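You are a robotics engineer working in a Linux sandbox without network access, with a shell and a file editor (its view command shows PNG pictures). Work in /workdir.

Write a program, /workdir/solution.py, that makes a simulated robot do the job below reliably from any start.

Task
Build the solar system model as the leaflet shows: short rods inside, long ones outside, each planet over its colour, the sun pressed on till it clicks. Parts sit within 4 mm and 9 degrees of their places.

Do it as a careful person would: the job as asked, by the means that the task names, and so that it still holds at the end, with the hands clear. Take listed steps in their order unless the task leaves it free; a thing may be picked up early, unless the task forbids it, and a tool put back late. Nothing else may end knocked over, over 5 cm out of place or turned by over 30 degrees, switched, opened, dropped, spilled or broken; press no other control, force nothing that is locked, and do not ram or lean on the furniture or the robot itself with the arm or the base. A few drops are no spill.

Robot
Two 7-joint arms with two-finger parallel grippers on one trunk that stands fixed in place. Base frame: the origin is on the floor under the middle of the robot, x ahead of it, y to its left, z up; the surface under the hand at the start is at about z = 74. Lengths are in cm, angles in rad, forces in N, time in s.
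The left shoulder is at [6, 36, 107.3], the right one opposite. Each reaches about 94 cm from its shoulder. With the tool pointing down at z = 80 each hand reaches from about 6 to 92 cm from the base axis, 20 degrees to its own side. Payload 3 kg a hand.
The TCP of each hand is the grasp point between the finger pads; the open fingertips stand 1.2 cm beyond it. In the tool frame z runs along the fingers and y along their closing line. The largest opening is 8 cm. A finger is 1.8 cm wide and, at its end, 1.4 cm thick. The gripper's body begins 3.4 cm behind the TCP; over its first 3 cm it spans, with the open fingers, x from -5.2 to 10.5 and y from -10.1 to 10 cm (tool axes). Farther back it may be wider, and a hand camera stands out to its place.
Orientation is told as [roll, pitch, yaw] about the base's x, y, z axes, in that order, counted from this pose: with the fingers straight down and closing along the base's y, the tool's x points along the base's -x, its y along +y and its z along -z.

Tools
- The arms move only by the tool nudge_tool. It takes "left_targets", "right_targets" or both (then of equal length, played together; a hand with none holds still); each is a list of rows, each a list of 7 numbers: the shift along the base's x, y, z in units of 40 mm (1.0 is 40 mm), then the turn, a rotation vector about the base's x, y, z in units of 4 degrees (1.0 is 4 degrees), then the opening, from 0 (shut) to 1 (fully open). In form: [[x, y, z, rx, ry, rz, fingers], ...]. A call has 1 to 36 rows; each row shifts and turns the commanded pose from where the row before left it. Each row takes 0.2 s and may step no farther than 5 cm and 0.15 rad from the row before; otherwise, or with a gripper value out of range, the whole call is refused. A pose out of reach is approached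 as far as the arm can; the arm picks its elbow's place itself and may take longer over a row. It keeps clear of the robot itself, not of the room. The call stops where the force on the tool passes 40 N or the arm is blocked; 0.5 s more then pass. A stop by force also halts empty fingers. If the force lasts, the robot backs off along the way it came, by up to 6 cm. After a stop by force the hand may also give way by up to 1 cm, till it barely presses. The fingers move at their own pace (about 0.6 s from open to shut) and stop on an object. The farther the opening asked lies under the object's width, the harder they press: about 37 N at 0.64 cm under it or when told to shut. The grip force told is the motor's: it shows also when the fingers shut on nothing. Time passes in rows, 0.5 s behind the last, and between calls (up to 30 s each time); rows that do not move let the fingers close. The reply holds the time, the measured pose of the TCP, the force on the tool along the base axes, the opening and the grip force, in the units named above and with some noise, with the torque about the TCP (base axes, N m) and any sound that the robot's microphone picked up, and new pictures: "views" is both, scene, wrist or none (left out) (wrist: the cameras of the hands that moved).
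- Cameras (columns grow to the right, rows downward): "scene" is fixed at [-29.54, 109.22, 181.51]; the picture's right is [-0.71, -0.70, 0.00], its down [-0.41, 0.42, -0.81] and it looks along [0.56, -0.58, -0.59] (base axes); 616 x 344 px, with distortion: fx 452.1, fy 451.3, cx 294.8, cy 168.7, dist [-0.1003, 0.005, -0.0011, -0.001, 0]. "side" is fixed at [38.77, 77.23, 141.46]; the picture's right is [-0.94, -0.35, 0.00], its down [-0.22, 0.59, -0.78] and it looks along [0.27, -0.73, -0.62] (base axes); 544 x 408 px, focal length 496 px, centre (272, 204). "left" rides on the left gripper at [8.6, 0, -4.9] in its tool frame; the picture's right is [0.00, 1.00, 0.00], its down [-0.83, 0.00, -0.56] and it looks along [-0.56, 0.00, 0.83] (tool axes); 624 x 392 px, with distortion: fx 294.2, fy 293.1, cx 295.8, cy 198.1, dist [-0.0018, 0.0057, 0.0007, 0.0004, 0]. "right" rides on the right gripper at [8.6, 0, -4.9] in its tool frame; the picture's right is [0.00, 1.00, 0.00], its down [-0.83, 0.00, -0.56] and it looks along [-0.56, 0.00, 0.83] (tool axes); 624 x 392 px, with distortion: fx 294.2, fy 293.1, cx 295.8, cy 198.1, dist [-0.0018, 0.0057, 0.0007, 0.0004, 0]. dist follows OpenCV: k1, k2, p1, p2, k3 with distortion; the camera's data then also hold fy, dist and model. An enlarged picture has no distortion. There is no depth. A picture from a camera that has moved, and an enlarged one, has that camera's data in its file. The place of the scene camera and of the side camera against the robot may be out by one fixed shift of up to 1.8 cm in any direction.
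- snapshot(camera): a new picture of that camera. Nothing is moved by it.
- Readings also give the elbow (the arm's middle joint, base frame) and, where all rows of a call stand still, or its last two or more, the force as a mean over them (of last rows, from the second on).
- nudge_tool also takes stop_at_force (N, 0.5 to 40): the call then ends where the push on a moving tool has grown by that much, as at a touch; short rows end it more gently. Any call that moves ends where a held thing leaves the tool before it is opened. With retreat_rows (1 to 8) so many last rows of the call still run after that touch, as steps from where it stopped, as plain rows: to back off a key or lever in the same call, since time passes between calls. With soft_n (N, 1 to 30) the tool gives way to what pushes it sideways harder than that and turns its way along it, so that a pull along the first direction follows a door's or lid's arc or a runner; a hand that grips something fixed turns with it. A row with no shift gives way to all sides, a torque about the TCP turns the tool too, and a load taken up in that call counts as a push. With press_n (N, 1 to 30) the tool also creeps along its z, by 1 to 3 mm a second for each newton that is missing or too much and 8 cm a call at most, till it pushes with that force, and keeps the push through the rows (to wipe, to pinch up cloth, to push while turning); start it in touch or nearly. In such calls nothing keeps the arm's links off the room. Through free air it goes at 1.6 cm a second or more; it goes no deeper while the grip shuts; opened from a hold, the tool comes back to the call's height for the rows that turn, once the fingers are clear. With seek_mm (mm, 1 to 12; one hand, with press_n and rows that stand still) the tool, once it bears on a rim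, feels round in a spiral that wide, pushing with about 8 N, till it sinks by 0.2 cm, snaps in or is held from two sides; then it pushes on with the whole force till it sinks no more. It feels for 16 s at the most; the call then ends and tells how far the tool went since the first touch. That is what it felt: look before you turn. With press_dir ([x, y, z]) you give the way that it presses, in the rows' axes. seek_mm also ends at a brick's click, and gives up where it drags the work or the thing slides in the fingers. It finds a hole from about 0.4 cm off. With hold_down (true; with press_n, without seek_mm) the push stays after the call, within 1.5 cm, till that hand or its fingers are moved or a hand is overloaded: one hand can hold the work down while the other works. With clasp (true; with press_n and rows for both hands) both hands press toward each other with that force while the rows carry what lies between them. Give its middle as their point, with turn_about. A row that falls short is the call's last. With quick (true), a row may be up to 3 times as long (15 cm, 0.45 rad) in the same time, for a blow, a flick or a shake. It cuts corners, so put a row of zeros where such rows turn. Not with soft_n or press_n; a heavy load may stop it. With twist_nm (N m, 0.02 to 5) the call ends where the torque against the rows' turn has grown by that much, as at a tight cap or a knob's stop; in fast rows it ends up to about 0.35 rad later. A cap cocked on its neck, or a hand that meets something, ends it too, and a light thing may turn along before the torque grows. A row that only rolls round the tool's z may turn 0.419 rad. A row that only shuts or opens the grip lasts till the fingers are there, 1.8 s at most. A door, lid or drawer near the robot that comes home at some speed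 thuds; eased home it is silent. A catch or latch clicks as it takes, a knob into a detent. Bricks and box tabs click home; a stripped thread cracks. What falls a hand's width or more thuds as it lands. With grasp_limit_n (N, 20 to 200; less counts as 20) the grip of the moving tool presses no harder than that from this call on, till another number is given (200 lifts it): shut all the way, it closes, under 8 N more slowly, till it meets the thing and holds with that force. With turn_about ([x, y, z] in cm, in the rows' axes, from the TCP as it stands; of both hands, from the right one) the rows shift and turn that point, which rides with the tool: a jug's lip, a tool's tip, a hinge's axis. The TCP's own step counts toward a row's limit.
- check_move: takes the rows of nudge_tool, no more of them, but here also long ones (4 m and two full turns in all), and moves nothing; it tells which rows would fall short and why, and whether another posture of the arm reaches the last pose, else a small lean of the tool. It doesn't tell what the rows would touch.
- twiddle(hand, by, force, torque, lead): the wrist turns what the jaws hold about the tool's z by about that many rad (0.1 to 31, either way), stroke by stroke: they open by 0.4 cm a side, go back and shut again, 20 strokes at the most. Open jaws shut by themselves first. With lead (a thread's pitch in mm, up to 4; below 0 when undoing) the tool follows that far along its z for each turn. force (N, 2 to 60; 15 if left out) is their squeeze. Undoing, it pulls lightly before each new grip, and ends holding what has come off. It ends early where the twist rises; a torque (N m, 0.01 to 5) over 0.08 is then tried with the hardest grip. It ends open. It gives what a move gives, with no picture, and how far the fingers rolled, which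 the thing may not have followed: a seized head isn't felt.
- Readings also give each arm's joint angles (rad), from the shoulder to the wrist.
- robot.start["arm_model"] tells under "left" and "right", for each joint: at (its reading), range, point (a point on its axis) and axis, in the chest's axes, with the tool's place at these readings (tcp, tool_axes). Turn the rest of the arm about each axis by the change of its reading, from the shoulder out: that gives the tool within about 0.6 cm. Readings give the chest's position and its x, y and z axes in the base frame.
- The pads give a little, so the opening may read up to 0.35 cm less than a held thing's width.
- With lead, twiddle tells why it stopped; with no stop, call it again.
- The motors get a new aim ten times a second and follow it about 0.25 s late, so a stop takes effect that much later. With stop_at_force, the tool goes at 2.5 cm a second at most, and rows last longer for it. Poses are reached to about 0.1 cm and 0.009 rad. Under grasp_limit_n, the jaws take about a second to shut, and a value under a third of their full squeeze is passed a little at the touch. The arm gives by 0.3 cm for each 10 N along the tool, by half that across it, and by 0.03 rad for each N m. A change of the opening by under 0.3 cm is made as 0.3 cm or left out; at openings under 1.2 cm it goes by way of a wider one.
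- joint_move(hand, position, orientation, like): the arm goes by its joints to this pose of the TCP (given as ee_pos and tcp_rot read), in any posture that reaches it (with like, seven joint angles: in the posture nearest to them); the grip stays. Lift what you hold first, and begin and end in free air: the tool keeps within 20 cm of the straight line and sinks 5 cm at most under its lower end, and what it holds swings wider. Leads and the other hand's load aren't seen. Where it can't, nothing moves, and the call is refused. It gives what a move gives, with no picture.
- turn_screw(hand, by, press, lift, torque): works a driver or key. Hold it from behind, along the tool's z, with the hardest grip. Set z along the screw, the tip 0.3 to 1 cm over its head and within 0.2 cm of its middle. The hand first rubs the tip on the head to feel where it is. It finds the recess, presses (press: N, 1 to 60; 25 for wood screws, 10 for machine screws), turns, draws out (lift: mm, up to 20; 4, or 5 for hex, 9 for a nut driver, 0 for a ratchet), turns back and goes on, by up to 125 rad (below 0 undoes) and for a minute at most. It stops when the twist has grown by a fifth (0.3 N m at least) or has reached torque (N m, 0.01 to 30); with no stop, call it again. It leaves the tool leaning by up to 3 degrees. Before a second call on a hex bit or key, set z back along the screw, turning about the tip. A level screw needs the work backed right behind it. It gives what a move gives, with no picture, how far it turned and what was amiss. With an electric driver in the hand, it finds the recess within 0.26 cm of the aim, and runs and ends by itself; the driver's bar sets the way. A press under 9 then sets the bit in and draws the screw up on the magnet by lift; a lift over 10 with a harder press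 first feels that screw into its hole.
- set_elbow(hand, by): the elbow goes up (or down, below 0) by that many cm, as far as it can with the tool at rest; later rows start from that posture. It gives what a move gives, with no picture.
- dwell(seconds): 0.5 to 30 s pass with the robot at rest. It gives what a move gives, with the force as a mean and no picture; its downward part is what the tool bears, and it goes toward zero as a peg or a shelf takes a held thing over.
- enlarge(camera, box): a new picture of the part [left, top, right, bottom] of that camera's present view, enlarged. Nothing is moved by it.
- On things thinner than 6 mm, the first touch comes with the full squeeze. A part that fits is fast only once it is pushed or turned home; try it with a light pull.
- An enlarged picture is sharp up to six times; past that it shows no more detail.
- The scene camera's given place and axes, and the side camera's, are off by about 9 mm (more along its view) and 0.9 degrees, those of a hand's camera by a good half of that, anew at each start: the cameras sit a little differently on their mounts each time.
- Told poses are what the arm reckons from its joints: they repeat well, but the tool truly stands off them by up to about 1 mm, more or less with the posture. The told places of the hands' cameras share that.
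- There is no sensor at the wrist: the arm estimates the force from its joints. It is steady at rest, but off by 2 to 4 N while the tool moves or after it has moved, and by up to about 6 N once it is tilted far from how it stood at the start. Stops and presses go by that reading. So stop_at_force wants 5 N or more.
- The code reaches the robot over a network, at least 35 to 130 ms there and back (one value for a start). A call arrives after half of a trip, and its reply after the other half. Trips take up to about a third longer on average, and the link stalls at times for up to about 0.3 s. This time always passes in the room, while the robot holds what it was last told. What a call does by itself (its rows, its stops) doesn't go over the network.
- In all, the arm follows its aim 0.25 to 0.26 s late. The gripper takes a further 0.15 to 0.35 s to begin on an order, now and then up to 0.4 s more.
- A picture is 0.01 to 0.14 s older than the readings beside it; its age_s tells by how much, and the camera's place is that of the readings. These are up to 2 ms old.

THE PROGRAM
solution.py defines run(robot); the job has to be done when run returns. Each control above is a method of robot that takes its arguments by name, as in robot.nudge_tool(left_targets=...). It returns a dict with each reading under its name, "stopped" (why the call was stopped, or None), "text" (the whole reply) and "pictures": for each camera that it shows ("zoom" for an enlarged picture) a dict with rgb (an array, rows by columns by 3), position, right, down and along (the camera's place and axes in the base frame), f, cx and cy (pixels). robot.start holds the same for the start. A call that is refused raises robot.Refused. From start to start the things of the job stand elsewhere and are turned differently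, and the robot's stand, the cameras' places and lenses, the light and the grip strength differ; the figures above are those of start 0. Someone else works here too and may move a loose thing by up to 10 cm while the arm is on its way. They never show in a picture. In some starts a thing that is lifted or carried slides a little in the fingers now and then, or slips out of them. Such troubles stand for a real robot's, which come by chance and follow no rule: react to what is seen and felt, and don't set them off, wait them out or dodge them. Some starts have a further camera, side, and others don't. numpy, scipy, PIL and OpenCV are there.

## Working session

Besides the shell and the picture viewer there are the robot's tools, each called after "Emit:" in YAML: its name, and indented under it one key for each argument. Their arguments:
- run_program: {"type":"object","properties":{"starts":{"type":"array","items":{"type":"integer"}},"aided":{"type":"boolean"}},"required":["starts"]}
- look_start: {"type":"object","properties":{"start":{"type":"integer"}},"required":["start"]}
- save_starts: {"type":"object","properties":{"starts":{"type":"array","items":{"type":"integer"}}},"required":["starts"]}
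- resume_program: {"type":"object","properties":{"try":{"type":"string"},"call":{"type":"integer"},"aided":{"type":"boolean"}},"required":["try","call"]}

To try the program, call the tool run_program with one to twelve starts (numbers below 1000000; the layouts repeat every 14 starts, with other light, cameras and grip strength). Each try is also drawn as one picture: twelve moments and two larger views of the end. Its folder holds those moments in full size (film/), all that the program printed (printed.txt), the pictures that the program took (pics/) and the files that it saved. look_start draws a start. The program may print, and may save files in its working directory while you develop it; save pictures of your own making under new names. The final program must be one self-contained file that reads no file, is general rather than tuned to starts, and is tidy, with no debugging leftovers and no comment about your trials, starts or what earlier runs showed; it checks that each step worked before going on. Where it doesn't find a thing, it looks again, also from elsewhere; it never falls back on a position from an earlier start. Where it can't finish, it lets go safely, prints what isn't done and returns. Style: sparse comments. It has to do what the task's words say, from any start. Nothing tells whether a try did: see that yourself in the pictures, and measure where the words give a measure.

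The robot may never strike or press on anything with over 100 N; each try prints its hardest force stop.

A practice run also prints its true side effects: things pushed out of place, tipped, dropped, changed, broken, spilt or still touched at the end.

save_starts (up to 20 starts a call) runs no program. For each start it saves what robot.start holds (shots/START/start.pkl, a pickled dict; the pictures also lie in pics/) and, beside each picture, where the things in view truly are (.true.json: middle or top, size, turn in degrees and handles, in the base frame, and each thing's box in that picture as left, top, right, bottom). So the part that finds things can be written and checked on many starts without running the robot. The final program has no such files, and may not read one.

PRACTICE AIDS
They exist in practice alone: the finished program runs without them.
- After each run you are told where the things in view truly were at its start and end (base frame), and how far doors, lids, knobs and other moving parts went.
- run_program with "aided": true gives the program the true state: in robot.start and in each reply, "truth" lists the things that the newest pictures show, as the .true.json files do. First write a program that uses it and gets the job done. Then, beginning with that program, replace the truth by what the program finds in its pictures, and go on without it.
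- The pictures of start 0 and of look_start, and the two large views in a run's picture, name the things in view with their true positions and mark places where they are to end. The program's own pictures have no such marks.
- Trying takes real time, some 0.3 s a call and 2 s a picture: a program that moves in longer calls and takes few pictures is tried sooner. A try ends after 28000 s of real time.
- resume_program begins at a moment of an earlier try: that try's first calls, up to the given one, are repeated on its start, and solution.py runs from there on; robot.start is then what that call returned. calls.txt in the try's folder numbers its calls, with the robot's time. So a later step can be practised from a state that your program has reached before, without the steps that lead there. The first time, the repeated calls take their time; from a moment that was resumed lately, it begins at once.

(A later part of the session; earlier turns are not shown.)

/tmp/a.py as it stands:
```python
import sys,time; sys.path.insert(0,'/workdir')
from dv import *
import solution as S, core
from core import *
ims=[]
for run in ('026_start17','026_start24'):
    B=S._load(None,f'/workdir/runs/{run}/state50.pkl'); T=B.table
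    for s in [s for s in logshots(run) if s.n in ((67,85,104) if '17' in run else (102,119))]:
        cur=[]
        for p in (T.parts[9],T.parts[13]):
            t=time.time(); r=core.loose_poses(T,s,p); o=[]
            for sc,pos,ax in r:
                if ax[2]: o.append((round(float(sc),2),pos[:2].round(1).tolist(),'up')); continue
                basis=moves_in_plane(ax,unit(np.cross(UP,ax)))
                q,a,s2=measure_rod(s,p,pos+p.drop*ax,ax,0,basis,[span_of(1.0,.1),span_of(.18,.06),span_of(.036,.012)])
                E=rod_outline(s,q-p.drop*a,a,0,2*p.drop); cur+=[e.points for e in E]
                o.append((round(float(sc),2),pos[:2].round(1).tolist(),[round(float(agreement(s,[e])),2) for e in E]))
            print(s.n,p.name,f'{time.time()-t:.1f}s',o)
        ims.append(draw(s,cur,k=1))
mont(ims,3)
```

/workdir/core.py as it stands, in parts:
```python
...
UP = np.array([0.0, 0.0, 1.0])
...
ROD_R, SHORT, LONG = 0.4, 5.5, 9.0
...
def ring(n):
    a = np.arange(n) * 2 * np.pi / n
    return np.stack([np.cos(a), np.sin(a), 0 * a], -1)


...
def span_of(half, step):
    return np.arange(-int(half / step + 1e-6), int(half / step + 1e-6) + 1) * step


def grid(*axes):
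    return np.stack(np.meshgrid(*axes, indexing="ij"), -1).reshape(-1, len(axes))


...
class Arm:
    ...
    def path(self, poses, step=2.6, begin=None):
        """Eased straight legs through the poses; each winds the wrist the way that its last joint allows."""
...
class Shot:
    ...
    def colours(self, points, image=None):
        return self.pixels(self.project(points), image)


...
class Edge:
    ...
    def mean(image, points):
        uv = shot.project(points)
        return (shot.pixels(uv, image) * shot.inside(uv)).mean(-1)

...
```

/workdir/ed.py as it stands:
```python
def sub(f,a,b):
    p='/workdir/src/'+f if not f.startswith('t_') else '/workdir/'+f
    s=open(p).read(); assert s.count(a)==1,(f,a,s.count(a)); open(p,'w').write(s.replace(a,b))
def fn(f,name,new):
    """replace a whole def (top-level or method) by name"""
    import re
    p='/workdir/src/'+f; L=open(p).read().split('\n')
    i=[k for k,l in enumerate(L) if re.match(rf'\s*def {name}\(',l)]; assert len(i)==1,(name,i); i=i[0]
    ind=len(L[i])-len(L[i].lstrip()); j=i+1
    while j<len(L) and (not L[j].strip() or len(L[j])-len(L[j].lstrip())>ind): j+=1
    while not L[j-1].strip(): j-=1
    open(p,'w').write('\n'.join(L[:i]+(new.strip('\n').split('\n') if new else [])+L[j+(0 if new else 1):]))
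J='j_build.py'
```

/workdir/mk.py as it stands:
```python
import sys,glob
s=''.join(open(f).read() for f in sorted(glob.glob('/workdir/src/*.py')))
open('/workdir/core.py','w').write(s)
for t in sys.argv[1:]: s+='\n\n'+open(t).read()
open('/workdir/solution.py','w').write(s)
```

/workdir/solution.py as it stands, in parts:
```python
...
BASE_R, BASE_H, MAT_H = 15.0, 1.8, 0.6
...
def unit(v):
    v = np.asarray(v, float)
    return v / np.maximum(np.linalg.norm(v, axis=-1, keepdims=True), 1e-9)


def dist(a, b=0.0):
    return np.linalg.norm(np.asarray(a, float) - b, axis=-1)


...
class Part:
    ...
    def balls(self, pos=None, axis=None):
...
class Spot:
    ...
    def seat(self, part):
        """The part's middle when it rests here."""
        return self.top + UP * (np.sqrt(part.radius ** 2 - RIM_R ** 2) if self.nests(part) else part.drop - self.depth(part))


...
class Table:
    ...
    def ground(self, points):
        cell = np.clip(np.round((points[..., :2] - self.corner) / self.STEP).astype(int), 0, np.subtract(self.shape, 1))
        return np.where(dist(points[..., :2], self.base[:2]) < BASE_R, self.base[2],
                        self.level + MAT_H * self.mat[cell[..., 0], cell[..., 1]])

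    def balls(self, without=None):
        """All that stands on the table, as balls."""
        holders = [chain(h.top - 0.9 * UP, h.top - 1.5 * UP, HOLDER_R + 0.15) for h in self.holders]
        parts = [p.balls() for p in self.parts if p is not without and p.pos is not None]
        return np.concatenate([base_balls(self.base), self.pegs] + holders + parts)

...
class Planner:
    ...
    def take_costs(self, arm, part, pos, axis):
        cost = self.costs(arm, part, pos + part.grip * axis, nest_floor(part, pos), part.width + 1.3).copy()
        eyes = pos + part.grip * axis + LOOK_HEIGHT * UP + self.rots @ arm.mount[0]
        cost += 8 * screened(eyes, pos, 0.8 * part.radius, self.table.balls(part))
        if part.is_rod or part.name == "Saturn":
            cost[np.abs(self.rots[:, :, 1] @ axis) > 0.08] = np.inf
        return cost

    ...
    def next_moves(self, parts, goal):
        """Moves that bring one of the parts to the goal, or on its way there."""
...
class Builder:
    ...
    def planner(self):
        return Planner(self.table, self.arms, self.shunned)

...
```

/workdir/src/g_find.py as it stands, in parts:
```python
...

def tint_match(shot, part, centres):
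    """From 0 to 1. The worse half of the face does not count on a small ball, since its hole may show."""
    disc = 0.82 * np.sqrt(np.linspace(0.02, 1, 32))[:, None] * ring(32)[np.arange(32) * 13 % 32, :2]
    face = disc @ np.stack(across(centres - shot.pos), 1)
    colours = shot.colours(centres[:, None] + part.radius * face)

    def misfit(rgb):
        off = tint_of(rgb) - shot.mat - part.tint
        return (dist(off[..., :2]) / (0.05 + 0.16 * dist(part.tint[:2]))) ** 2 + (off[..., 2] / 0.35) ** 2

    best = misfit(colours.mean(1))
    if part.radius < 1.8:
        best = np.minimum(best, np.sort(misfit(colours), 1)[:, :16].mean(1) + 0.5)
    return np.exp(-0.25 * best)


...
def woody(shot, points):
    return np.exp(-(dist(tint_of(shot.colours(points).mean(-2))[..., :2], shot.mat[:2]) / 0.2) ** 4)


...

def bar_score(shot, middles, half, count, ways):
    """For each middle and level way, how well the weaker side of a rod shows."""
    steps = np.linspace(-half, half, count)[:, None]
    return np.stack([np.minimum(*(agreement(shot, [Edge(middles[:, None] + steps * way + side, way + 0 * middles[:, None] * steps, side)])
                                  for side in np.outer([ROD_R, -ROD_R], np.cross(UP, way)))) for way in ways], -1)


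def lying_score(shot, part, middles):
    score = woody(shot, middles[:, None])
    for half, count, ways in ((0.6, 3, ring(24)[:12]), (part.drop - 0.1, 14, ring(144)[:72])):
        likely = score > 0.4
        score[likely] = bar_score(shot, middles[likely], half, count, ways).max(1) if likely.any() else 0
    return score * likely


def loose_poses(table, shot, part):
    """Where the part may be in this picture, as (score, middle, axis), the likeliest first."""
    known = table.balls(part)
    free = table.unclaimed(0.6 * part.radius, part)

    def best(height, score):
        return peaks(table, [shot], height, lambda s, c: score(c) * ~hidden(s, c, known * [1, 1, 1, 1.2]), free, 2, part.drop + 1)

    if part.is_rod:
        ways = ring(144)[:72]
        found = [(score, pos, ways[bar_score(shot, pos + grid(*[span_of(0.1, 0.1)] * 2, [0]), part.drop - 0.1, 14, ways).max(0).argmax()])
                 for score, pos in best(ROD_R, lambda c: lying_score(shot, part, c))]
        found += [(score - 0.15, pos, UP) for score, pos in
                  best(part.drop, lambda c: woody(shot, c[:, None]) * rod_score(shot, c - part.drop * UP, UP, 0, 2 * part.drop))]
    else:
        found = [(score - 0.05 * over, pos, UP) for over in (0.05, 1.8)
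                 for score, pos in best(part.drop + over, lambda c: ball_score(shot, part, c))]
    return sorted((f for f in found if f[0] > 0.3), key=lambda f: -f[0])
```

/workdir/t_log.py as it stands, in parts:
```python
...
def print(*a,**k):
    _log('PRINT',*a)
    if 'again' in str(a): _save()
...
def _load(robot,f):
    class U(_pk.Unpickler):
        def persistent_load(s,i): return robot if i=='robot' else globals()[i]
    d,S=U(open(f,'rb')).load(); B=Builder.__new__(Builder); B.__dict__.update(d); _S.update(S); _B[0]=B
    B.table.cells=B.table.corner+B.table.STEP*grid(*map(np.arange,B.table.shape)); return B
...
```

View /tmp/m.png

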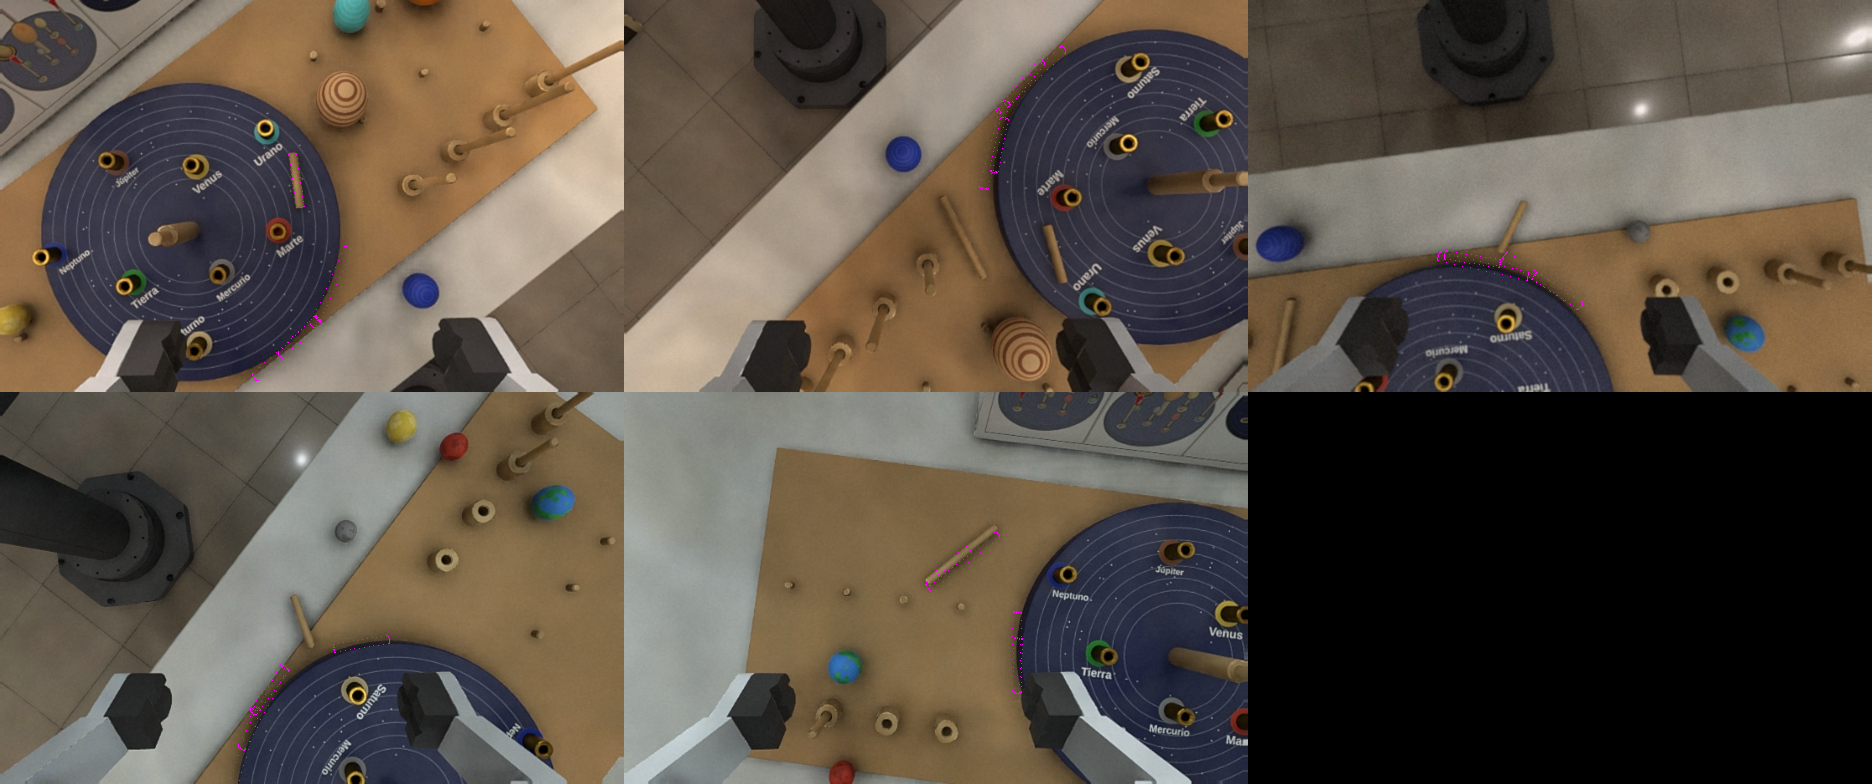

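```bash
cd /workdir && cat > /tmp/e1.py <<'E'
import sys; sys.path.insert(0,'/workdir')
from ed import *
fn('g_find.py','bar_score','''
def bar_score(shot, middles, steps, ways):
    """For each middle, level way and step along it, whether a wooden bar stands out from what lies on both sides."""
    warm, scores = shot.soft[..., 0] - shot.soft[..., 2], []
    for way in ways:
        points, side = middles[:, None] + steps[:, None] * way, 0.6 * np.cross(UP, way)
        bar, a, b = (shot.colours(points + k * side, warm) for k in (0, 1, -1))
        scores.append(np.clip((bar - np.maximum(a, b)) / (0.15 * np.abs(bar) + 5), -0.5, 1))
    return np.stack(scores, 1)
''')
fn('g_find.py','lying_score','''
def lying_score(shot, part, middles):
    """For each middle and each of LEVEL_WAYS, how well a rod that ends there on both sides shows."""
    score = np.zeros((len(middles), len(LEVEL_WAYS)), np.float32)
    likely = woody(shot, middles[:, None]) * bar_score(shot, middles, span_of(0.6, 0.6), LEVEL_WAYS[::6]).mean(-1).max(1) > 0.2
    if likely.any():
        steps = np.r_[np.linspace(0.25 - part.drop, part.drop - 0.25, 12), part.drop + 0.4, -part.drop - 0.4]
        bars = bar_score(shot, middles[likely], steps, LEVEL_WAYS)
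        score[likely] = bars[..., :-2].mean(-1) - 0.4 * np.maximum(bars[..., -2:], 0).sum(-1)
    return score
''')
sub('g_find.py','''        ways = ring(144)[:72]
        found = [(score, pos, ways[bar_score(shot, pos + grid(*[span_of(0.1, 0.1)] * 2, [0]), part.drop - 0.1, 14, ways).max(0).argmax()])
                 for score, pos in best(ROD_R, lambda c: lying_score(shot, part, c))]
''','''        found = [(score, pos, LEVEL_WAYS[lying_score(shot, part, pos + grid(*[span_of(0.2, 0.1)] * 2, [0])).max(0).argmax()])
                 for score, pos in best(ROD_R, lambda c: lying_score(shot, part, c).max(1))]
''')
sub('g_find.py','''def tint_match(''','''LEVEL_WAYS = ring(144)[:72]


def tint_match(''')
E
python3 /tmp/e1.py && python3 mk.py t_log.py && sed -i 's/span_of(.18,.06),span_of(.036,.012)/span_of(.3,.06),span_of(.06,.012)/' /tmp/a.py && python3 /tmp/a.py
```

```text
67 a short rod 1.3s [(0.88, [76.0, -10.4], [0.94, 0.46, 0.56]), (0.7, [63.0, 5.0], [0.86, -0.14, -0.51])]
67 a long rod 0.9s [(0.75, [63.8, 3.0], [0.78, -0.17, -0.31]), (0.61, [75.0, -9.6], [0.63, 0.5, 0.72])]
85 a short rod 0.9s [(0.85, [76.2, -10.4], [0.92, 0.45, 0.71]), (0.74, [63.0, 0.8], [0.88, -0.01, -0.28])]
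85 a long rod 0.7s [(0.62, [69.2, -15.2], [0.68, 0.31, 0.62]), (0.61, [75.0, -9.6], [0.75, 0.1, 0.69])]
104 a short rod 0.7s [(0.89, [60.8, 8.4], [0.85, -0.08, 0.61]), (0.63, [62.8, 2.4], [0.83, -0.25, -0.13])]
104 a long rod 0.7s [(0.67, [62.8, 2.8], [0.64, 0.55, -0.25]), (0.6, [59.4, 9.2], [0.49, -0.01, 0.43])]
102 a short rod 0.7s [(0.87, [61.1, 19.5], [0.81, 0.38, 0.3]), (0.68, [62.9, 13.7], [0.79, 0.51, -0.35])]
102 a long rod 0.6s [(0.61, [62.9, 8.1], [0.83, -0.47, 0.13]), (0.57, [62.9, 13.7], [0.52, 0.83, -0.16])]
119 a short rod 0.9s [(0.67, [84.7, 33.9], [0.76, 0.57, -0.52]), (0.66, [93.3, 13.3], [0.73, 0.15, 0.04])]
119 a long rod 0.8s [(0.69, [85.9, 32.9], [0.71, 0.46, 0.56]), (0.63, [93.9, 13.3], [0.77, 0.05, -0.07]), (0.3, [82.5, 35.1], 'up')]
```

```bash
cd /workdir && cat > /tmp/e1.py <<'E'
import sys; sys.path.insert(0,'/workdir')
from ed import *
sub('g_find.py','''def lying_score(shot, part, middles):''','''def lying_score(table, shot, part, middles):''')
sub('g_find.py','''    return score


def loose''','''    # The strip of mat along the base's wall looks like a rod, too.
    out = (middles - table.base[:3]) * [1, 1, 0]
    return score * ((np.abs(dist(out) - BASE_R - 0.8)[:, None] > 0.9) | (np.abs(unit(out) @ LEVEL_WAYS.T) > 0.4))


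def loose''')
sub('g_find.py','lying_score(shot, part, pos +','lying_score(table, shot, part, pos +')
sub('g_find.py','lying_score(shot, part, c)','lying_score(table, shot, part, c)')
E
python3 /tmp/e1.py && python3 mk.py t_log.py && python3 /tmp/a.py | cut -c1-120; ls runs/027*/*.pkl
cat > /tmp/awk.py <<'E'
import sys,time,glob; sys.path.insert(0,'/workdir')
from dv import *
import solution as S
from solution import *
import builtins; print=builtins.print
rng=np.random.default_rng(0)
def stage(n):
    B=S._load(None,sorted(glob.glob('/workdir/runs/027_start5/state*.pkl'),key=lambda f:int(f.split('state')[1][:-4]))[0]); T=B.table
    for a in B.arms: a.held=None
    steps=B.steps()
    for g,c in steps[:n]:
        p=next(p for p in c if p.spot not in B.done); p.pos,p.axis,p.spot=g.seat(p),UP,g; B.done.append(g)
    g,c=steps[n]; p=next(p for p in c if p.spot not in B.done); p.spot=None
    return B,T,g,p
def sample(T,p,onplate):
    while True:
        xy=T.base[:2]+(rng.uniform(-13.5,13.5,2) if onplate else rng.uniform([-22,-45],[12,45]))
        r=dist(xy,T.base[:2])
        if (r>13.5 if onplate else r<15): continue
        if p.is_rod: pos=np.r_[xy,T.ground(xy)+ROD_R]; ax=LEVEL_WAYS[rng.integers(72)]
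        else: pos=np.r_[xy,T.ground(xy)+p.radius]; ax=-UP if rng.random()<.5 else unit(rng.normal(size=3)*[1,1,0]+[0,0,-.5])
        own=p.balls(pos,ax); b=T.balls(p)
        if (dist(own[:,None,:3],b[:,:3])-own[:,3:]-b[:,3]).min()<-.05: continue
        if not onplate and (dist(own[:,:2],T.base[:2])-own[:,3]).min()<15: continue
        return pos,ax
if __name__=='__main__':
  for n in map(int,sys.argv[1].split(',')):
    B,T,g,p=stage(n)
    for onplate in (1,0):
        R=[]; t0=time.time()
        for _ in range(int(sys.argv[2])):
            p.pos,p.axis=sample(T,p,onplate); p.true_axis=p.is_rod
            P=B.planner(); tk=any(np.isfinite(P.take_costs(a,p,p.pos,s*p.axis)).any() for a in B.arms for s in ((1,-1) if p.is_rod else (1,)))
            mv=P.next_moves([p],g) if tk else []
            R.append((tk,len(mv)>0))
        print(n,p.name,'plate' if onplate else 'table',np.mean(R,0).round(2),f'{(time.time()-t0)/len(R):.1f}s',flush=True)
E
(python3 /tmp/awk.py 0,3,5,8 20 & python3 /tmp/awk.py 11,13,14,16 20; wait)
```

```text
67 a short rod 1.2s [(0.88, [76.0, -10.4], [0.94, 0.46, 0.56]), (0.64, [92.8, -3.4], [0.67, -0.19, -0.11])]
67 a long rod 0.9s [(0.61, [75.0, -9.6], [0.63, 0.5, 0.72]), (0.37, [93.6, -6.4], [0.44, -0.31, 0.15])]
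85 a short rod 0.8s [(0.85, [76.2, -10.4], [0.92, 0.45, 0.71]), (0.6, [70.6, -15.6], [0.78, -0.59, 0.35])]
85 a long rod 0.8s [(0.62, [69.2, -15.2], [0.68, 0.31, 0.62]), (0.61, [75.0, -9.6], [0.75, 0.1, 0.69])]
104 a short rod 0.7s [(0.89, [60.8, 8.4], [0.85, -0.08, 0.61]), (0.46, [72.4, 27.0], [0.6, 0.35, 0.1])]
104 a long rod 0.7s [(0.6, [59.4, 9.2], [0.49, -0.01, 0.43]), (0.31, [71.6, 26.8], [0.36, 0.16, 0.08])]
102 a short rod 0.7s [(0.87, [61.1, 19.5], [0.81, 0.38, 0.3]), (0.33, [69.1, 18.3], [0.09, 0.16, 0.9])]
102 a long rod 0.6s [(0.54, [60.7, 19.9], [0.32, 0.14, 0.65])]
119 a short rod 0.9s [(0.67, [84.7, 33.9], [0.76, 0.57, -0.52]), (0.52, [87.5, 31.3], [0.81, -0.59, 0.51])]
119 a long rod 0.8s [(0.69, [85.9, 32.9], [0.71, 0.46, 0.56]), (0.47, [93.3, 11.1], [0.57, -0.02, 0.1]), (0.3, [82.5, 35
runs/027_start30/shots.pkl
runs/027_start30/state50.pkl
runs/027_start5/shots.pkl
runs/027_start5/state197.pkl
runs/027_start5/state206.pkl
runs/027_start5/state50.pkl
11 a long rod plate [0.4  0.35] 4.0s
0 the sun plate [0.9 0.9] 6.9s
11 a long rod table [0.8  0.75] 4.9s
13 Jupiter plate [0.3 0.3] 2.8s
0 the sun table [1. 1.] 6.4s
3 a short rod plate [0.25 0.2 ] 2.4s
13 Jupiter table [1. 1.] 7.0s
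3 a short rod table [0.9 0.8] 3.8s
14 Saturn plate [0.25 0.25] 2.1s
5 Mercury plate [0.55 0.55] 5.0s
14 Saturn table [0.85 0.85] 5.0s
Still running in the background as job /tmp/bash_jobs.1000/811380a6cf10 (pid 5028).
```

```bash
cd /workdir && sleep 60; cat /tmp/bash_jobs.1000/811380a6cf10/stdout | tail -4
cp /tmp/awk.py awk.py
```

```text
5 Mercury plate [0.55 0.55] 5.0s
14 Saturn table [0.85 0.85] 5.0s
16 Neptune plate [0.25 0.25] 2.9s
5 Mercury table [0.95 0.95] 7.0s
```

Emit:
run_program:
  starts: [31,32,33,34,35,36,37,38,39,40]
  aided: true

```text
start 31: the program ran to its end; ended at 1138 s after 648 calls; force stops 0; side effects: none; picture: runs/028_start31/film.png
truly, at the start (base frame, cm): model base middle [78.5, 1.0, 79.2], turned -90.0 degrees; short rod middle [68.5, 39.5, 77.3], turned -90.0 degrees; grey planet middle [62.8, 20.5, 75.6], turned 14.0 degrees; short rod middle [68.5, 33.7, 77.3], turned -90.0 degrees; yellow planet middle [82.4, 20.8, 75.9], turned 32.0 degrees; short rod middle [68.5, 27.9, 77.3], turned -90.0 degrees; blue and green planet middle [73.6, 28.9, 76.1], turned -114.0 degrees; short rod middle [68.5, 22.1, 77.3], turned -90.0 degrees; red planet middle [84.2, 32.4, 75.7], turned 100.0 degrees; long rod middle [68.5, -19.5, 79.1], turned -90.0 degrees; striped brown planet middle [79.6, -18.8, 77.1], turned -84.0 degrees; long rod middle [68.5, -25.3, 79.1], turned -90.0 degrees; ringed planet middle [85.6, -43.4, 75.9], turned -113.0 degrees; long rod middle [68.5, -31.1, 79.1], turned -90.0 degrees; teal planet middle [86.3, -25.4, 76.4], turned -67.0 degrees; long rod middle [68.5, -36.9, 79.1], turned -90.0 degrees
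truly, at the end (base frame, cm): model base middle [78.5, 1.0, 79.2], turned -90.0 degrees; short rod middle [73.3, 1.0, 79.1], turned -158.0 degrees; grey planet middle [73.3, 1.0, 81.6], turned 19.0 degrees; short rod middle [77.8, 8.6, 79.1], turned -15.0 degrees; yellow planet middle [83.3, -3.3, 81.6], turned 129.0 degrees; short rod middle [73.2, -5.9, 79.1], turned -115.0 degrees; blue and green planet middle [77.9, 8.6, 81.6], turned -47.0 degrees; short rod middle [83.2, -3.3, 79.1], turned -52.0 degrees; red planet middle [73.2, -5.9, 81.6], turned 102.0 degrees; long rod middle [84.8, 13.2, 80.9], turned -48.0 degrees; striped brown planet middle [88.5, 2.7, 85.9], turned -38.0 degrees; long rod middle [88.5, 2.8, 80.9], turned -67.0 degrees; ringed planet middle [68.9, 7.0, 85.3], turned -113.0 degrees; long rod middle [81.8, -11.0, 80.9], turned -45.0 degrees; teal planet middle [81.8, -11.1, 85.2], turned -44.0 degrees; long rod middle [69.0, 7.1, 80.9], turned -68.0 degrees
cpu 99 done 17

start 32: the program ran to its end; ended at 990 s after 567 calls; force stops 0; side effects: none; picture: runs/028_start32/film.png
truly, at the start (base frame, cm): model base middle [78.5, 11.0, 79.2], turned -90.0 degrees; short rod middle [68.5, 49.5, 77.3], turned -90.0 degrees; grey planet middle [85.7, 48.3, 75.6], turned -149.0 degrees; short rod middle [68.5, 43.7, 77.3], turned -90.0 degrees; yellow planet middle [72.8, 44.8, 75.9], turned 65.0 degrees; short rod middle [68.5, 37.9, 77.3], turned -90.0 degrees; blue and green planet middle [59.4, 44.2, 75.5], turned 54.0 degrees; short rod middle [68.5, 32.1, 77.3], turned -90.0 degrees; red planet middle [78.7, 47.1, 75.7], turned 76.0 degrees; long rod middle [68.5, -9.5, 79.1], turned -90.0 degrees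; striped brown planet middle [59.1, -23.4, 76.5], turned -63.0 degrees; long rod middle [68.5, -15.3, 79.1], turned -90.0 degrees; ringed planet middle [74.3, -32.8, 75.9], turned -147.0 degrees; long rod middle [68.5, -21.1, 79.1], turned -90.0 degrees; teal planet middle [84.7, -8.1, 76.4], turned -45.0 degrees; long rod middle [68.5, -26.9, 79.1], turned -90.0 degrees
truly, at the end (base frame, cm): model base middle [78.5, 11.0, 79.2], turned -90.0 degrees; grey planet middle [73.3, 11.1, 81.6], turned 174.0 degrees; yellow planet middle [83.3, 6.7, 81.6], turned 43.0 degrees; blue and green planet middle [77.9, 18.6, 81.6], turned 99.0 degrees; red planet middle [73.2, 4.0, 81.6], turned 84.0 degrees; long rod middle [84.8, 23.2, 80.9], turned -65.0 degrees; striped brown planet middle [88.4, 12.9, 85.9], turned -55.0 degrees; long rod middle [88.5, 12.8, 80.9], turned -74.0 degrees; ringed planet middle [69.0, 17.1, 85.3], turned -80.0 degrees; long rod middle [81.7, -1.0, 80.9], turned -37.0 degrees; teal planet middle [81.8, -1.1, 85.2], turned -45.0 degrees; long rod middle [69.0, 17.1, 80.9], turned -67.0 degrees; dark blue planet middle [84.8, 23.2, 85.1], turned -143.0 degrees; orange sun middle [78.5, 11.0, 84.7], turned 56.0 degrees
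cpu 74 done 17

start 33: the program ran to its end; ended at 1171 s after 672 calls; force stops 0; side effects: none; picture: runs/028_start33/film.png
truly, at the start (base frame, cm): model base middle [78.5, 1.0, 79.2], turned -90.0 degrees; short rod middle [68.5, 39.5, 77.3], turned -90.0 degrees; grey planet middle [57.9, 30.7, 75.0], turned 91.0 degrees; short rod middle [68.5, 33.7, 77.3], turned -90.0 degrees; yellow planet middle [56.7, 23.4, 75.3], turned -143.0 degrees; short rod middle [68.5, 27.9, 77.3], turned -90.0 degrees; blue and green planet middle [63.5, 20.4, 76.1], turned 101.0 degrees; short rod middle [68.5, 22.1, 77.3], turned -90.0 degrees; red planet middle [74.6, 36.4, 75.7], turned 11.0 degrees; long rod middle [68.5, -19.5, 79.1], turned -90.0 degrees; striped brown planet middle [55.0, -27.8, 76.5], turned -108.0 degrees; long rod middle [68.5, -25.3, 79.1], turned -90.0 degrees; ringed planet middle [83.8, -46.6, 75.9], turned -14.0 degrees; long rod middle [68.5, -31.1, 79.1], turned -90.0 degrees; teal planet middle [85.5, -20.0, 76.4], turned -90.0 degrees; long rod middle [68.5, -36.9, 79.1], turned -90.0 degrees
truly, at the end (base frame, cm): model base middle [78.5, 1.0, 79.2], turned -90.0 degrees; short rod middle [73.3, 1.0, 79.1], turned -150.0 degrees; grey planet middle [73.3, 1.0, 81.6], turned 70.0 degrees; short rod middle [77.8, 8.6, 79.1], turned -15.0 degrees; yellow planet middle [83.2, -3.3, 81.6], turned -109.0 degrees; short rod middle [73.1, -6.0, 79.1], turned -150.0 degrees; blue and green planet middle [77.8, 8.5, 81.6], turned 124.0 degrees; short rod middle [83.2, -3.3, 79.1], turned -52.0 degrees; red planet middle [73.2, -6.0, 81.6], turned -10.0 degrees; long rod middle [84.9, 13.2, 80.9], turned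 -55.0 degrees; striped brown planet middle [88.6, 2.9, 85.9], turned 16.0 degrees; long rod middle [88.5, 2.8, 80.9], turned -68.0 degrees; ringed planet middle [69.0, 7.1, 85.3], turned -14.0 degrees; long rod middle [81.8, -11.1, 80.9], turned -55.0 degrees; teal planet middle [81.8, -11.1, 85.2], turned -75.0 degrees; long rod middle [69.0, 7.1, 80.9], turned -68.0 degrees
cpu 132 done 17

start 34: the program ran to its end; ended at 1102 s after 631 calls; force stops 0; side effects: none; picture: runs/028_start34/film.png
truly, at the start (base frame, cm): model base middle [78.5, -4.0, 79.2], turned -90.0 degrees; short rod middle [68.5, 34.5, 77.3], turned -90.0 degrees; grey planet middle [74.5, 33.2, 75.6], turned 84.0 degrees; short rod middle [68.5, 28.7, 77.3], turned -90.0 degrees; yellow planet middle [74.0, 25.5, 75.9], turned 34.0 degrees; short rod middle [68.5, 22.9, 77.3], turned -90.0 degrees; blue and green planet middle [58.4, 23.3, 75.5], turned 171.0 degrees; short rod middle [68.5, 17.1, 77.3], turned -90.0 degrees; red planet middle [83.8, 26.0, 75.7], turned 116.0 degrees; long rod middle [68.5, -24.5, 79.1], turned -90.0 degrees; striped brown planet middle [54.3, -26.0, 76.5], turned -177.0 degrees; long rod middle [68.5, -30.3, 79.1], turned -90.0 degrees; ringed planet middle [79.2, -44.2, 76.5], turned 165.0 degrees; long rod middle [68.5, -36.1, 79.1], turned -90.0 degrees; teal planet middle [85.5, -25.0, 76.4], turned -90.0 degrees; long rod middle [68.5, -41.9, 79.1], turned -90.0 degrees
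truly, at the end (base frame, cm): model base middle [78.5, -4.0, 79.2], turned -90.0 degrees; short rod middle [73.3, -4.0, 79.1], turned -138.0 degrees; grey planet middle [73.3, -4.0, 81.6], turned 83.0 degrees; short rod middle [77.9, 3.6, 79.1], turned -15.0 degrees; yellow planet middle [83.2, -8.3, 81.6], turned -41.0 degrees; short rod middle [73.1, -10.9, 79.1], turned -135.0 degrees; blue and green planet middle [77.9, 3.6, 81.6], turned -136.0 degrees; short rod middle [83.2, -8.3, 79.1], turned -90.0 degrees; red planet middle [73.2, -10.9, 81.6], turned 121.0 degrees; long rod middle [84.8, 8.2, 80.9], turned -112.0 degrees; striped brown planet middle [88.4, -2.0, 85.9], turned -59.0 degrees; long rod middle [88.5, -2.1, 80.9], turned -44.0 degrees; ringed planet middle [69.0, 2.1, 85.3], turned 157.0 degrees; long rod middle [81.7, -16.1, 80.9], turned -45.0 degrees; teal planet middle [81.7, -16.1, 85.2], turned -68.0 degrees; long rod middle [69.0, 2.1, 80.9], turned -67.0 degrees
cpu 92 done 17

start 35: the program ran to its end; ended at 1051 s after 585 calls; force stops 0; side effects: none; picture: runs/028_start35/film.png
truly, at the start (base frame, cm): model base middle [78.5, 1.0, 79.2], turned -90.0 degrees; short rod middle [68.5, 39.5, 77.3], turned -90.0 degrees; grey planet middle [76.2, 34.5, 75.6], turned 51.0 degrees; short rod middle [68.5, 33.7, 77.3], turned -90.0 degrees; yellow planet middle [72.6, 19.2, 75.9], turned 70.0 degrees; short rod middle [68.5, 27.9, 77.3], turned -90.0 degrees; blue and green planet middle [81.9, 32.3, 76.1], turned -111.0 degrees; short rod middle [68.5, 22.1, 77.3], turned -90.0 degrees; red planet middle [58.3, 34.9, 75.1], turned 152.0 degrees; long rod middle [68.5, -19.5, 79.1], turned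 -90.0 degrees; striped brown planet middle [73.6, -19.2, 77.1], turned -157.0 degrees; long rod middle [68.5, -25.3, 79.1], turned -90.0 degrees; ringed planet middle [62.9, -39.3, 76.5], turned 150.0 degrees; long rod middle [68.5, -31.1, 79.1], turned -90.0 degrees; teal planet middle [85.5, -20.0, 76.4], turned -90.0 degrees; long rod middle [68.5, -36.9, 79.1], turned -90.0 degrees
truly, at the end (base frame, cm): model base middle [78.5, 1.0, 79.2], turned -90.0 degrees; short rod middle [73.3, 1.0, 79.1], turned -160.0 degrees; grey planet middle [73.3, 1.0, 81.6], turned 36.0 degrees; yellow planet middle [83.2, -3.3, 81.6], turned 153.0 degrees; blue and green planet middle [77.9, 8.7, 81.6], turned -130.0 degrees; short rod middle [83.2, -3.3, 79.1], turned -37.0 degrees; red planet middle [73.2, -6.0, 81.6], turned -93.0 degrees; long rod middle [84.8, 13.2, 80.9], turned -47.0 degrees; striped brown planet middle [88.4, 2.9, 85.9], turned -172.0 degrees; long rod middle [88.4, 2.8, 80.9], turned -63.0 degrees; ringed planet middle [68.9, 7.1, 85.3], turned 113.0 degrees; long rod middle [81.8, -11.0, 80.9], turned -45.0 degrees; teal planet middle [81.7, -11.0, 85.2], turned -76.0 degrees; long rod middle [69.0, 7.1, 80.9], turned -113.0 degrees; dark blue planet middle [84.8, 13.2, 85.1], turned -74.0 degrees; orange sun middle [78.5, 1.0, 84.7], turned 36.0 degrees
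cpu 81 done 17

start 36: the program ran to its end; ended at 1439 s after 899 calls; force stops 0; side effects: none; picture: runs/028_start36/film.png
truly, at the start (base frame, cm): model base middle [78.5, -4.0, 79.2], turned -90.0 degrees; short rod middle [68.5, 34.5, 77.3], turned -90.0 degrees; grey planet middle [59.5, 25.5, 75.0], turned -71.0 degrees; short rod middle [68.5, 28.7, 77.3], turned -90.0 degrees; yellow planet middle [76.1, 31.9, 75.9], turned -96.0 degrees; short rod middle [68.5, 22.9, 77.3], turned -90.0 degrees; blue and green planet middle [63.1, 31.5, 76.1], turned -86.0 degrees; short rod middle [68.5, 17.1, 77.3], turned -90.0 degrees; red planet middle [58.9, 15.5, 75.1], turned -163.0 degrees; long rod middle [68.5, -24.5, 79.1], turned -90.0 degrees; striped brown planet middle [77.0, -25.0, 77.1], turned -90.0 degrees; long rod middle [68.5, -30.3, 79.1], turned -90.0 degrees; ringed planet middle [72.3, -48.4, 75.9], turned 16.0 degrees; long rod middle [68.5, -36.1, 79.1], turned -90.0 degrees; teal planet middle [85.5, -25.0, 76.4], turned -90.0 degrees; long rod middle [68.5, -41.9, 79.1], turned -90.0 degrees
truly, at the end (base frame, cm): model base middle [78.5, -4.0, 79.2], turned -90.0 degrees; short rod middle [73.3, -4.0, 79.1], turned -140.0 degrees; grey planet middle [73.3, -4.0, 81.6], turned -115.0 degrees; short rod middle [77.9, 3.6, 79.1], turned -15.0 degrees; yellow planet middle [83.3, -8.3, 81.6], turned -169.0 degrees; short rod middle [73.1, -11.0, 79.1], turned -150.0 degrees; blue and green planet middle [77.9, 3.6, 81.6], turned -154.0 degrees; red planet middle [73.1, -11.0, 81.6], turned -170.0 degrees; long rod middle [84.8, 8.2, 80.9], turned -112.0 degrees; striped brown planet middle [77.0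, -25.0, 77.1], turned -90.0 degrees; long rod middle [88.4, -2.3, 80.9], turned -19.0 degrees; ringed planet middle [72.3, -48.4, 75.9], turned 16.0 degrees; long rod middle [75.0, -27.9, 75.0], turned 3.0 degrees; teal planet middle [85.5, -25.0, 76.4], turned -90.0 degrees; long rod middle [68.5, -41.9, 79.1], turned -90.0 degrees; dark blue planet middle [77.9, -38.9, 76.3], turned -14.0 degrees
cpu 136 done 11

start 37: the program ran to its end; ended at 879 s after 515 calls; force stops 0; side effects: none; picture: runs/028_start37/film.png
truly, at the start (base frame, cm): model base middle [78.5, -9.0, 79.2], turned -90.0 degrees; short rod middle [68.5, 29.5, 77.3], turned -90.0 degrees; grey planet middle [63.7, 10.0, 75.6], turned -90.0 degrees; short rod middle [68.5, 23.7, 77.3], turned -90.0 degrees; yellow planet middle [64.4, 22.7, 75.9], turned 155.0 degrees; short rod middle [68.5, 17.9, 77.3], turned -90.0 degrees; blue and green planet middle [58.6, 19.0, 75.5], turned -172.0 degrees; short rod middle [68.5, 12.1, 77.3], turned -90.0 degrees; red planet middle [74.2, 19.8, 75.7], turned 28.0 degrees; long rod middle [68.5, -29.5, 79.1], turned -90.0 degrees; striped brown planet middle [76.4, -35.4, 77.1], turned -126.0 degrees; long rod middle [68.5, -35.3, 79.1], turned -90.0 degrees; ringed planet middle [59.5, -49.1, 75.9], turned 138.0 degrees; long rod middle [68.5, -41.1, 79.1], turned -90.0 degrees; teal planet middle [85.5, -30.0, 76.4], turned -90.0 degrees; long rod middle [68.5, -46.9, 79.1], turned -90.0 degrees
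truly, at the end (base frame, cm): model base middle [78.5, -9.0, 79.2], turned -90.0 degrees; short rod middle [73.3, -9.0, 79.1], turned -158.0 degrees; grey planet middle [73.3, -9.0, 81.6], turned -82.0 degrees; short rod middle [77.8, -1.4, 79.1], turned 0.0 degrees; yellow planet middle [83.2, -13.3, 81.6], turned -107.0 degrees; short rod middle [73.1, -16.0, 79.1], turned -97.0 degrees; blue and green planet middle [77.8, -1.4, 81.6], turned 173.0 degrees; short rod middle [83.2, -13.3, 79.1], turned -46.0 degrees; red planet middle [73.1, -16.0, 81.6], turned -23.0 degrees; long rod middle [84.8, 3.1, 80.9], turned -113.0 degrees; striped brown planet middle [88.5, -7.2, 85.9], turned -156.0 degrees; long rod middle [88.5, -7.2, 80.9], turned -22.0 degrees; ringed planet middle [68.9, -2.9, 85.3], turned 138.0 degrees; long rod middle [81.8, -21.0, 80.9], turned -45.0 degrees; teal planet middle [81.7, -21.0, 85.2], turned -68.0 degrees; long rod middle [69.0, -2.9, 80.9], turned -75.0 degrees
cpu 61 done 17

start 38: the program ran to its end; ended at 978 s after 555 calls; force stops 0; side effects: none; picture: runs/028_start38/film.png
truly, at the start (base frame, cm): model base middle [78.5, 11.0, 79.2], turned -90.0 degrees; short rod middle [68.5, 49.5, 77.3], turned -90.0 degrees; grey planet middle [59.3, 29.0, 75.0], turned 177.0 degrees; short rod middle [68.5, 43.7, 77.3], turned -90.0 degrees; yellow planet middle [57.4, 40.4, 75.3], turned 23.0 degrees; short rod middle [68.5, 37.9, 77.3], turned -90.0 degrees; blue and green planet middle [73.3, 42.6, 76.1], turned 179.0 degrees; short rod middle [68.5, 32.1, 77.3], turned -90.0 degrees; red planet middle [62.7, 41.6, 75.7], turned 173.0 degrees; long rod middle [68.5, -9.5, 79.1], turned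 -90.0 degrees; striped brown planet middle [62.9, -23.1, 77.1], turned -35.0 degrees; long rod middle [68.5, -15.3, 79.1], turned -90.0 degrees; ringed planet middle [76.6, -37.3, 75.9], turned 77.0 degrees; long rod middle [68.5, -21.1, 79.1], turned -90.0 degrees; teal planet middle [84.5, -12.0, 76.4], turned 87.0 degrees; long rod middle [68.5, -26.9, 79.1], turned -90.0 degrees
truly, at the end (base frame, cm): model base middle [78.5, 11.0, 79.2], turned -90.0 degrees; short rod middle [73.3, 11.0, 79.1], turned -150.0 degrees; grey planet middle [73.3, 11.0, 81.6], turned 139.0 degrees; short rod middle [77.8, 18.6, 79.1], turned -30.0 degrees; yellow planet middle [83.3, 6.7, 81.6], turned 16.0 degrees; short rod middle [73.2, 4.0, 79.1], turned -130.0 degrees; blue and green planet middle [77.9, 18.6, 81.6], turned -113.0 degrees; short rod middle [83.2, 6.7, 79.1], turned -124.0 degrees; red planet middle [73.1, 4.0, 81.6], turned -166.0 degrees; long rod middle [84.8, 23.2, 80.9], turned -64.0 degrees; striped brown planet middle [88.4, 12.7, 85.9], turned -36.0 degrees; long rod middle [88.4, 12.8, 80.9], turned -72.0 degrees; ringed planet middle [68.9, 17.0, 85.3], turned 69.0 degrees; long rod middle [81.7, -1.0, 80.9], turned -82.0 degrees; teal planet middle [81.8, -1.0, 85.2], turned 102.0 degrees; long rod middle [69.0, 17.1, 80.9], turned -67.0 degrees
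cpu 74 done 17

start 39: the program ran to its end; ended at 250 s after 133 calls; force stops 0; side effects: none; picture: runs/028_start39/film.png
truly, at the start (base frame, cm): model base middle [78.5, 11.0, 79.2], turned -90.0 degrees; short rod middle [68.5, 49.5, 77.3], turned -90.0 degrees; grey planet middle [58.9, 38.4, 75.0], turned -178.0 degrees; short rod middle [68.5, 43.7, 77.3], turned -90.0 degrees; yellow planet middle [58.3, 48.9, 75.3], turned -33.0 degrees; short rod middle [68.5, 37.9, 77.3], turned -90.0 degrees; blue and green planet middle [80.0, 35.7, 76.1], turned -168.0 degrees; short rod middle [68.5, 32.1, 77.3], turned -90.0 degrees; red planet middle [75.6, 47.6, 75.7], turned -71.0 degrees; long rod middle [68.5, -9.5, 79.1], turned -90.0 degrees; striped brown planet middle [77.1, -14.0, 77.1], turned -21.0 degrees; long rod middle [68.5, -15.3, 79.1], turned -90.0 degrees; ringed planet middle [79.9, -29.3, 76.5], turned -74.0 degrees; long rod middle [68.5, -21.1, 79.1], turned -90.0 degrees; teal planet middle [85.5, -10.0, 76.4], turned -90.0 degrees; long rod middle [68.5, -26.9, 79.1], turned -90.0 degrees
truly, at the end (base frame, cm): model base middle [78.5, 11.0, 79.2], turned -90.0 degrees; short rod middle [68.5, 49.5, 77.3], turned -90.0 degrees; grey planet middle [58.9, 38.4, 75.0], turned -178.0 degrees; short rod middle [68.5, 43.7, 77.3], turned -90.0 degrees; yellow planet middle [58.3, 48.9, 75.3], turned -33.0 degrees; short rod middle [68.5, 37.9, 77.3], turned -90.0 degrees; blue and green planet middle [80.0, 35.7, 76.1], turned -168.0 degrees; short rod middle [69.3, 15.0, 76.8], turned 75.0 degrees; red planet middle [75.6, 47.6, 75.7], turned -71.0 degrees; long rod middle [68.5, -9.5, 79.1],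 turned -90.0 degrees; striped brown planet middle [77.1, -14.0, 77.1], turned -21.0 degrees; long rod middle [68.5, -15.3, 79.1], turned -90.0 degrees; ringed planet middle [79.9, -29.3, 76.5], turned -74.0 degrees; long rod middle [68.5, -21.1, 79.1], turned -90.0 degrees; teal planet middle [85.5, -10.0, 76.4], turned -90.0 degrees; long rod middle [68.5, -26.9, 79.1], turned -90.0 degrees
cpu 93 done 1

start 40: the program ran to its end; ended at 1090 s after 647 calls; force stops 0; side effects: none; picture: runs/028_start40/film.png
truly, at the start (base frame, cm): model base middle [78.5, -9.0, 79.2], turned -90.0 degrees; short rod middle [68.5, 29.5, 77.3], turned -90.0 degrees; grey planet middle [86.6, 27.8, 75.6], turned 111.0 degrees; short rod middle [68.5, 23.7, 77.3], turned -90.0 degrees; yellow planet middle [76.4, 19.0, 75.9], turned -6.0 degrees; short rod middle [68.5, 17.9, 77.3], turned -90.0 degrees; blue and green planet middle [77.0, 12.2, 76.1], turned -150.0 degrees; short rod middle [68.5, 12.1, 77.3], turned -90.0 degrees; red planet middle [58.6, 9.3, 75.1], turned -42.0 degrees; long rod middle [68.5, -29.5, 79.1], turned -90.0 degrees; striped brown planet middle [62.7, -32.6, 77.1], turned -174.0 degrees; long rod middle [68.5, -35.3, 79.1], turned -90.0 degrees; ringed planet middle [85.2, -52.6, 75.9], turned -85.0 degrees; long rod middle [68.5, -41.1, 79.1], turned -90.0 degrees; teal planet middle [83.6, -29.0, 76.4], turned -26.0 degrees; long rod middle [68.5, -46.9, 79.1], turned -90.0 degrees
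truly, at the end (base frame, cm): model base middle [78.2, -8.8, 79.2], turned -90.0 degrees; short rod middle [73.0, -8.8, 79.1], turned -91.0 degrees; grey planet middle [73.0, -8.8, 81.6], turned 109.0 degrees; short rod middle [77.6, -1.3, 79.1], turned -135.0 degrees; yellow planet middle [82.9, -13.2, 81.6], turned -51.0 degrees; short rod middle [72.8, -15.8, 79.1], turned -117.0 degrees; blue and green planet middle [77.5, -1.3, 81.6], turned 157.0 degrees; short rod middle [82.9, -13.2, 79.1], turned -101.0 degrees; red planet middle [72.8, -15.8, 81.6], turned -51.0 degrees; long rod middle [84.6, 3.2, 80.9], turned -113.0 degrees; striped brown planet middle [88.2, -7.1, 85.9], turned -158.0 degrees; long rod middle [88.2, -7.1, 80.9], turned -31.0 degrees; ringed planet middle [68.7, -2.7, 85.3], turned -86.0 degrees; long rod middle [81.3, -20.9, 80.9], turned -46.0 degrees; teal planet middle [81.3, -20.9, 85.2], turned -88.0 degrees; long rod middle [68.7, -2.7, 80.9], turned -74.0 degrees
cpu 75 done 17
```

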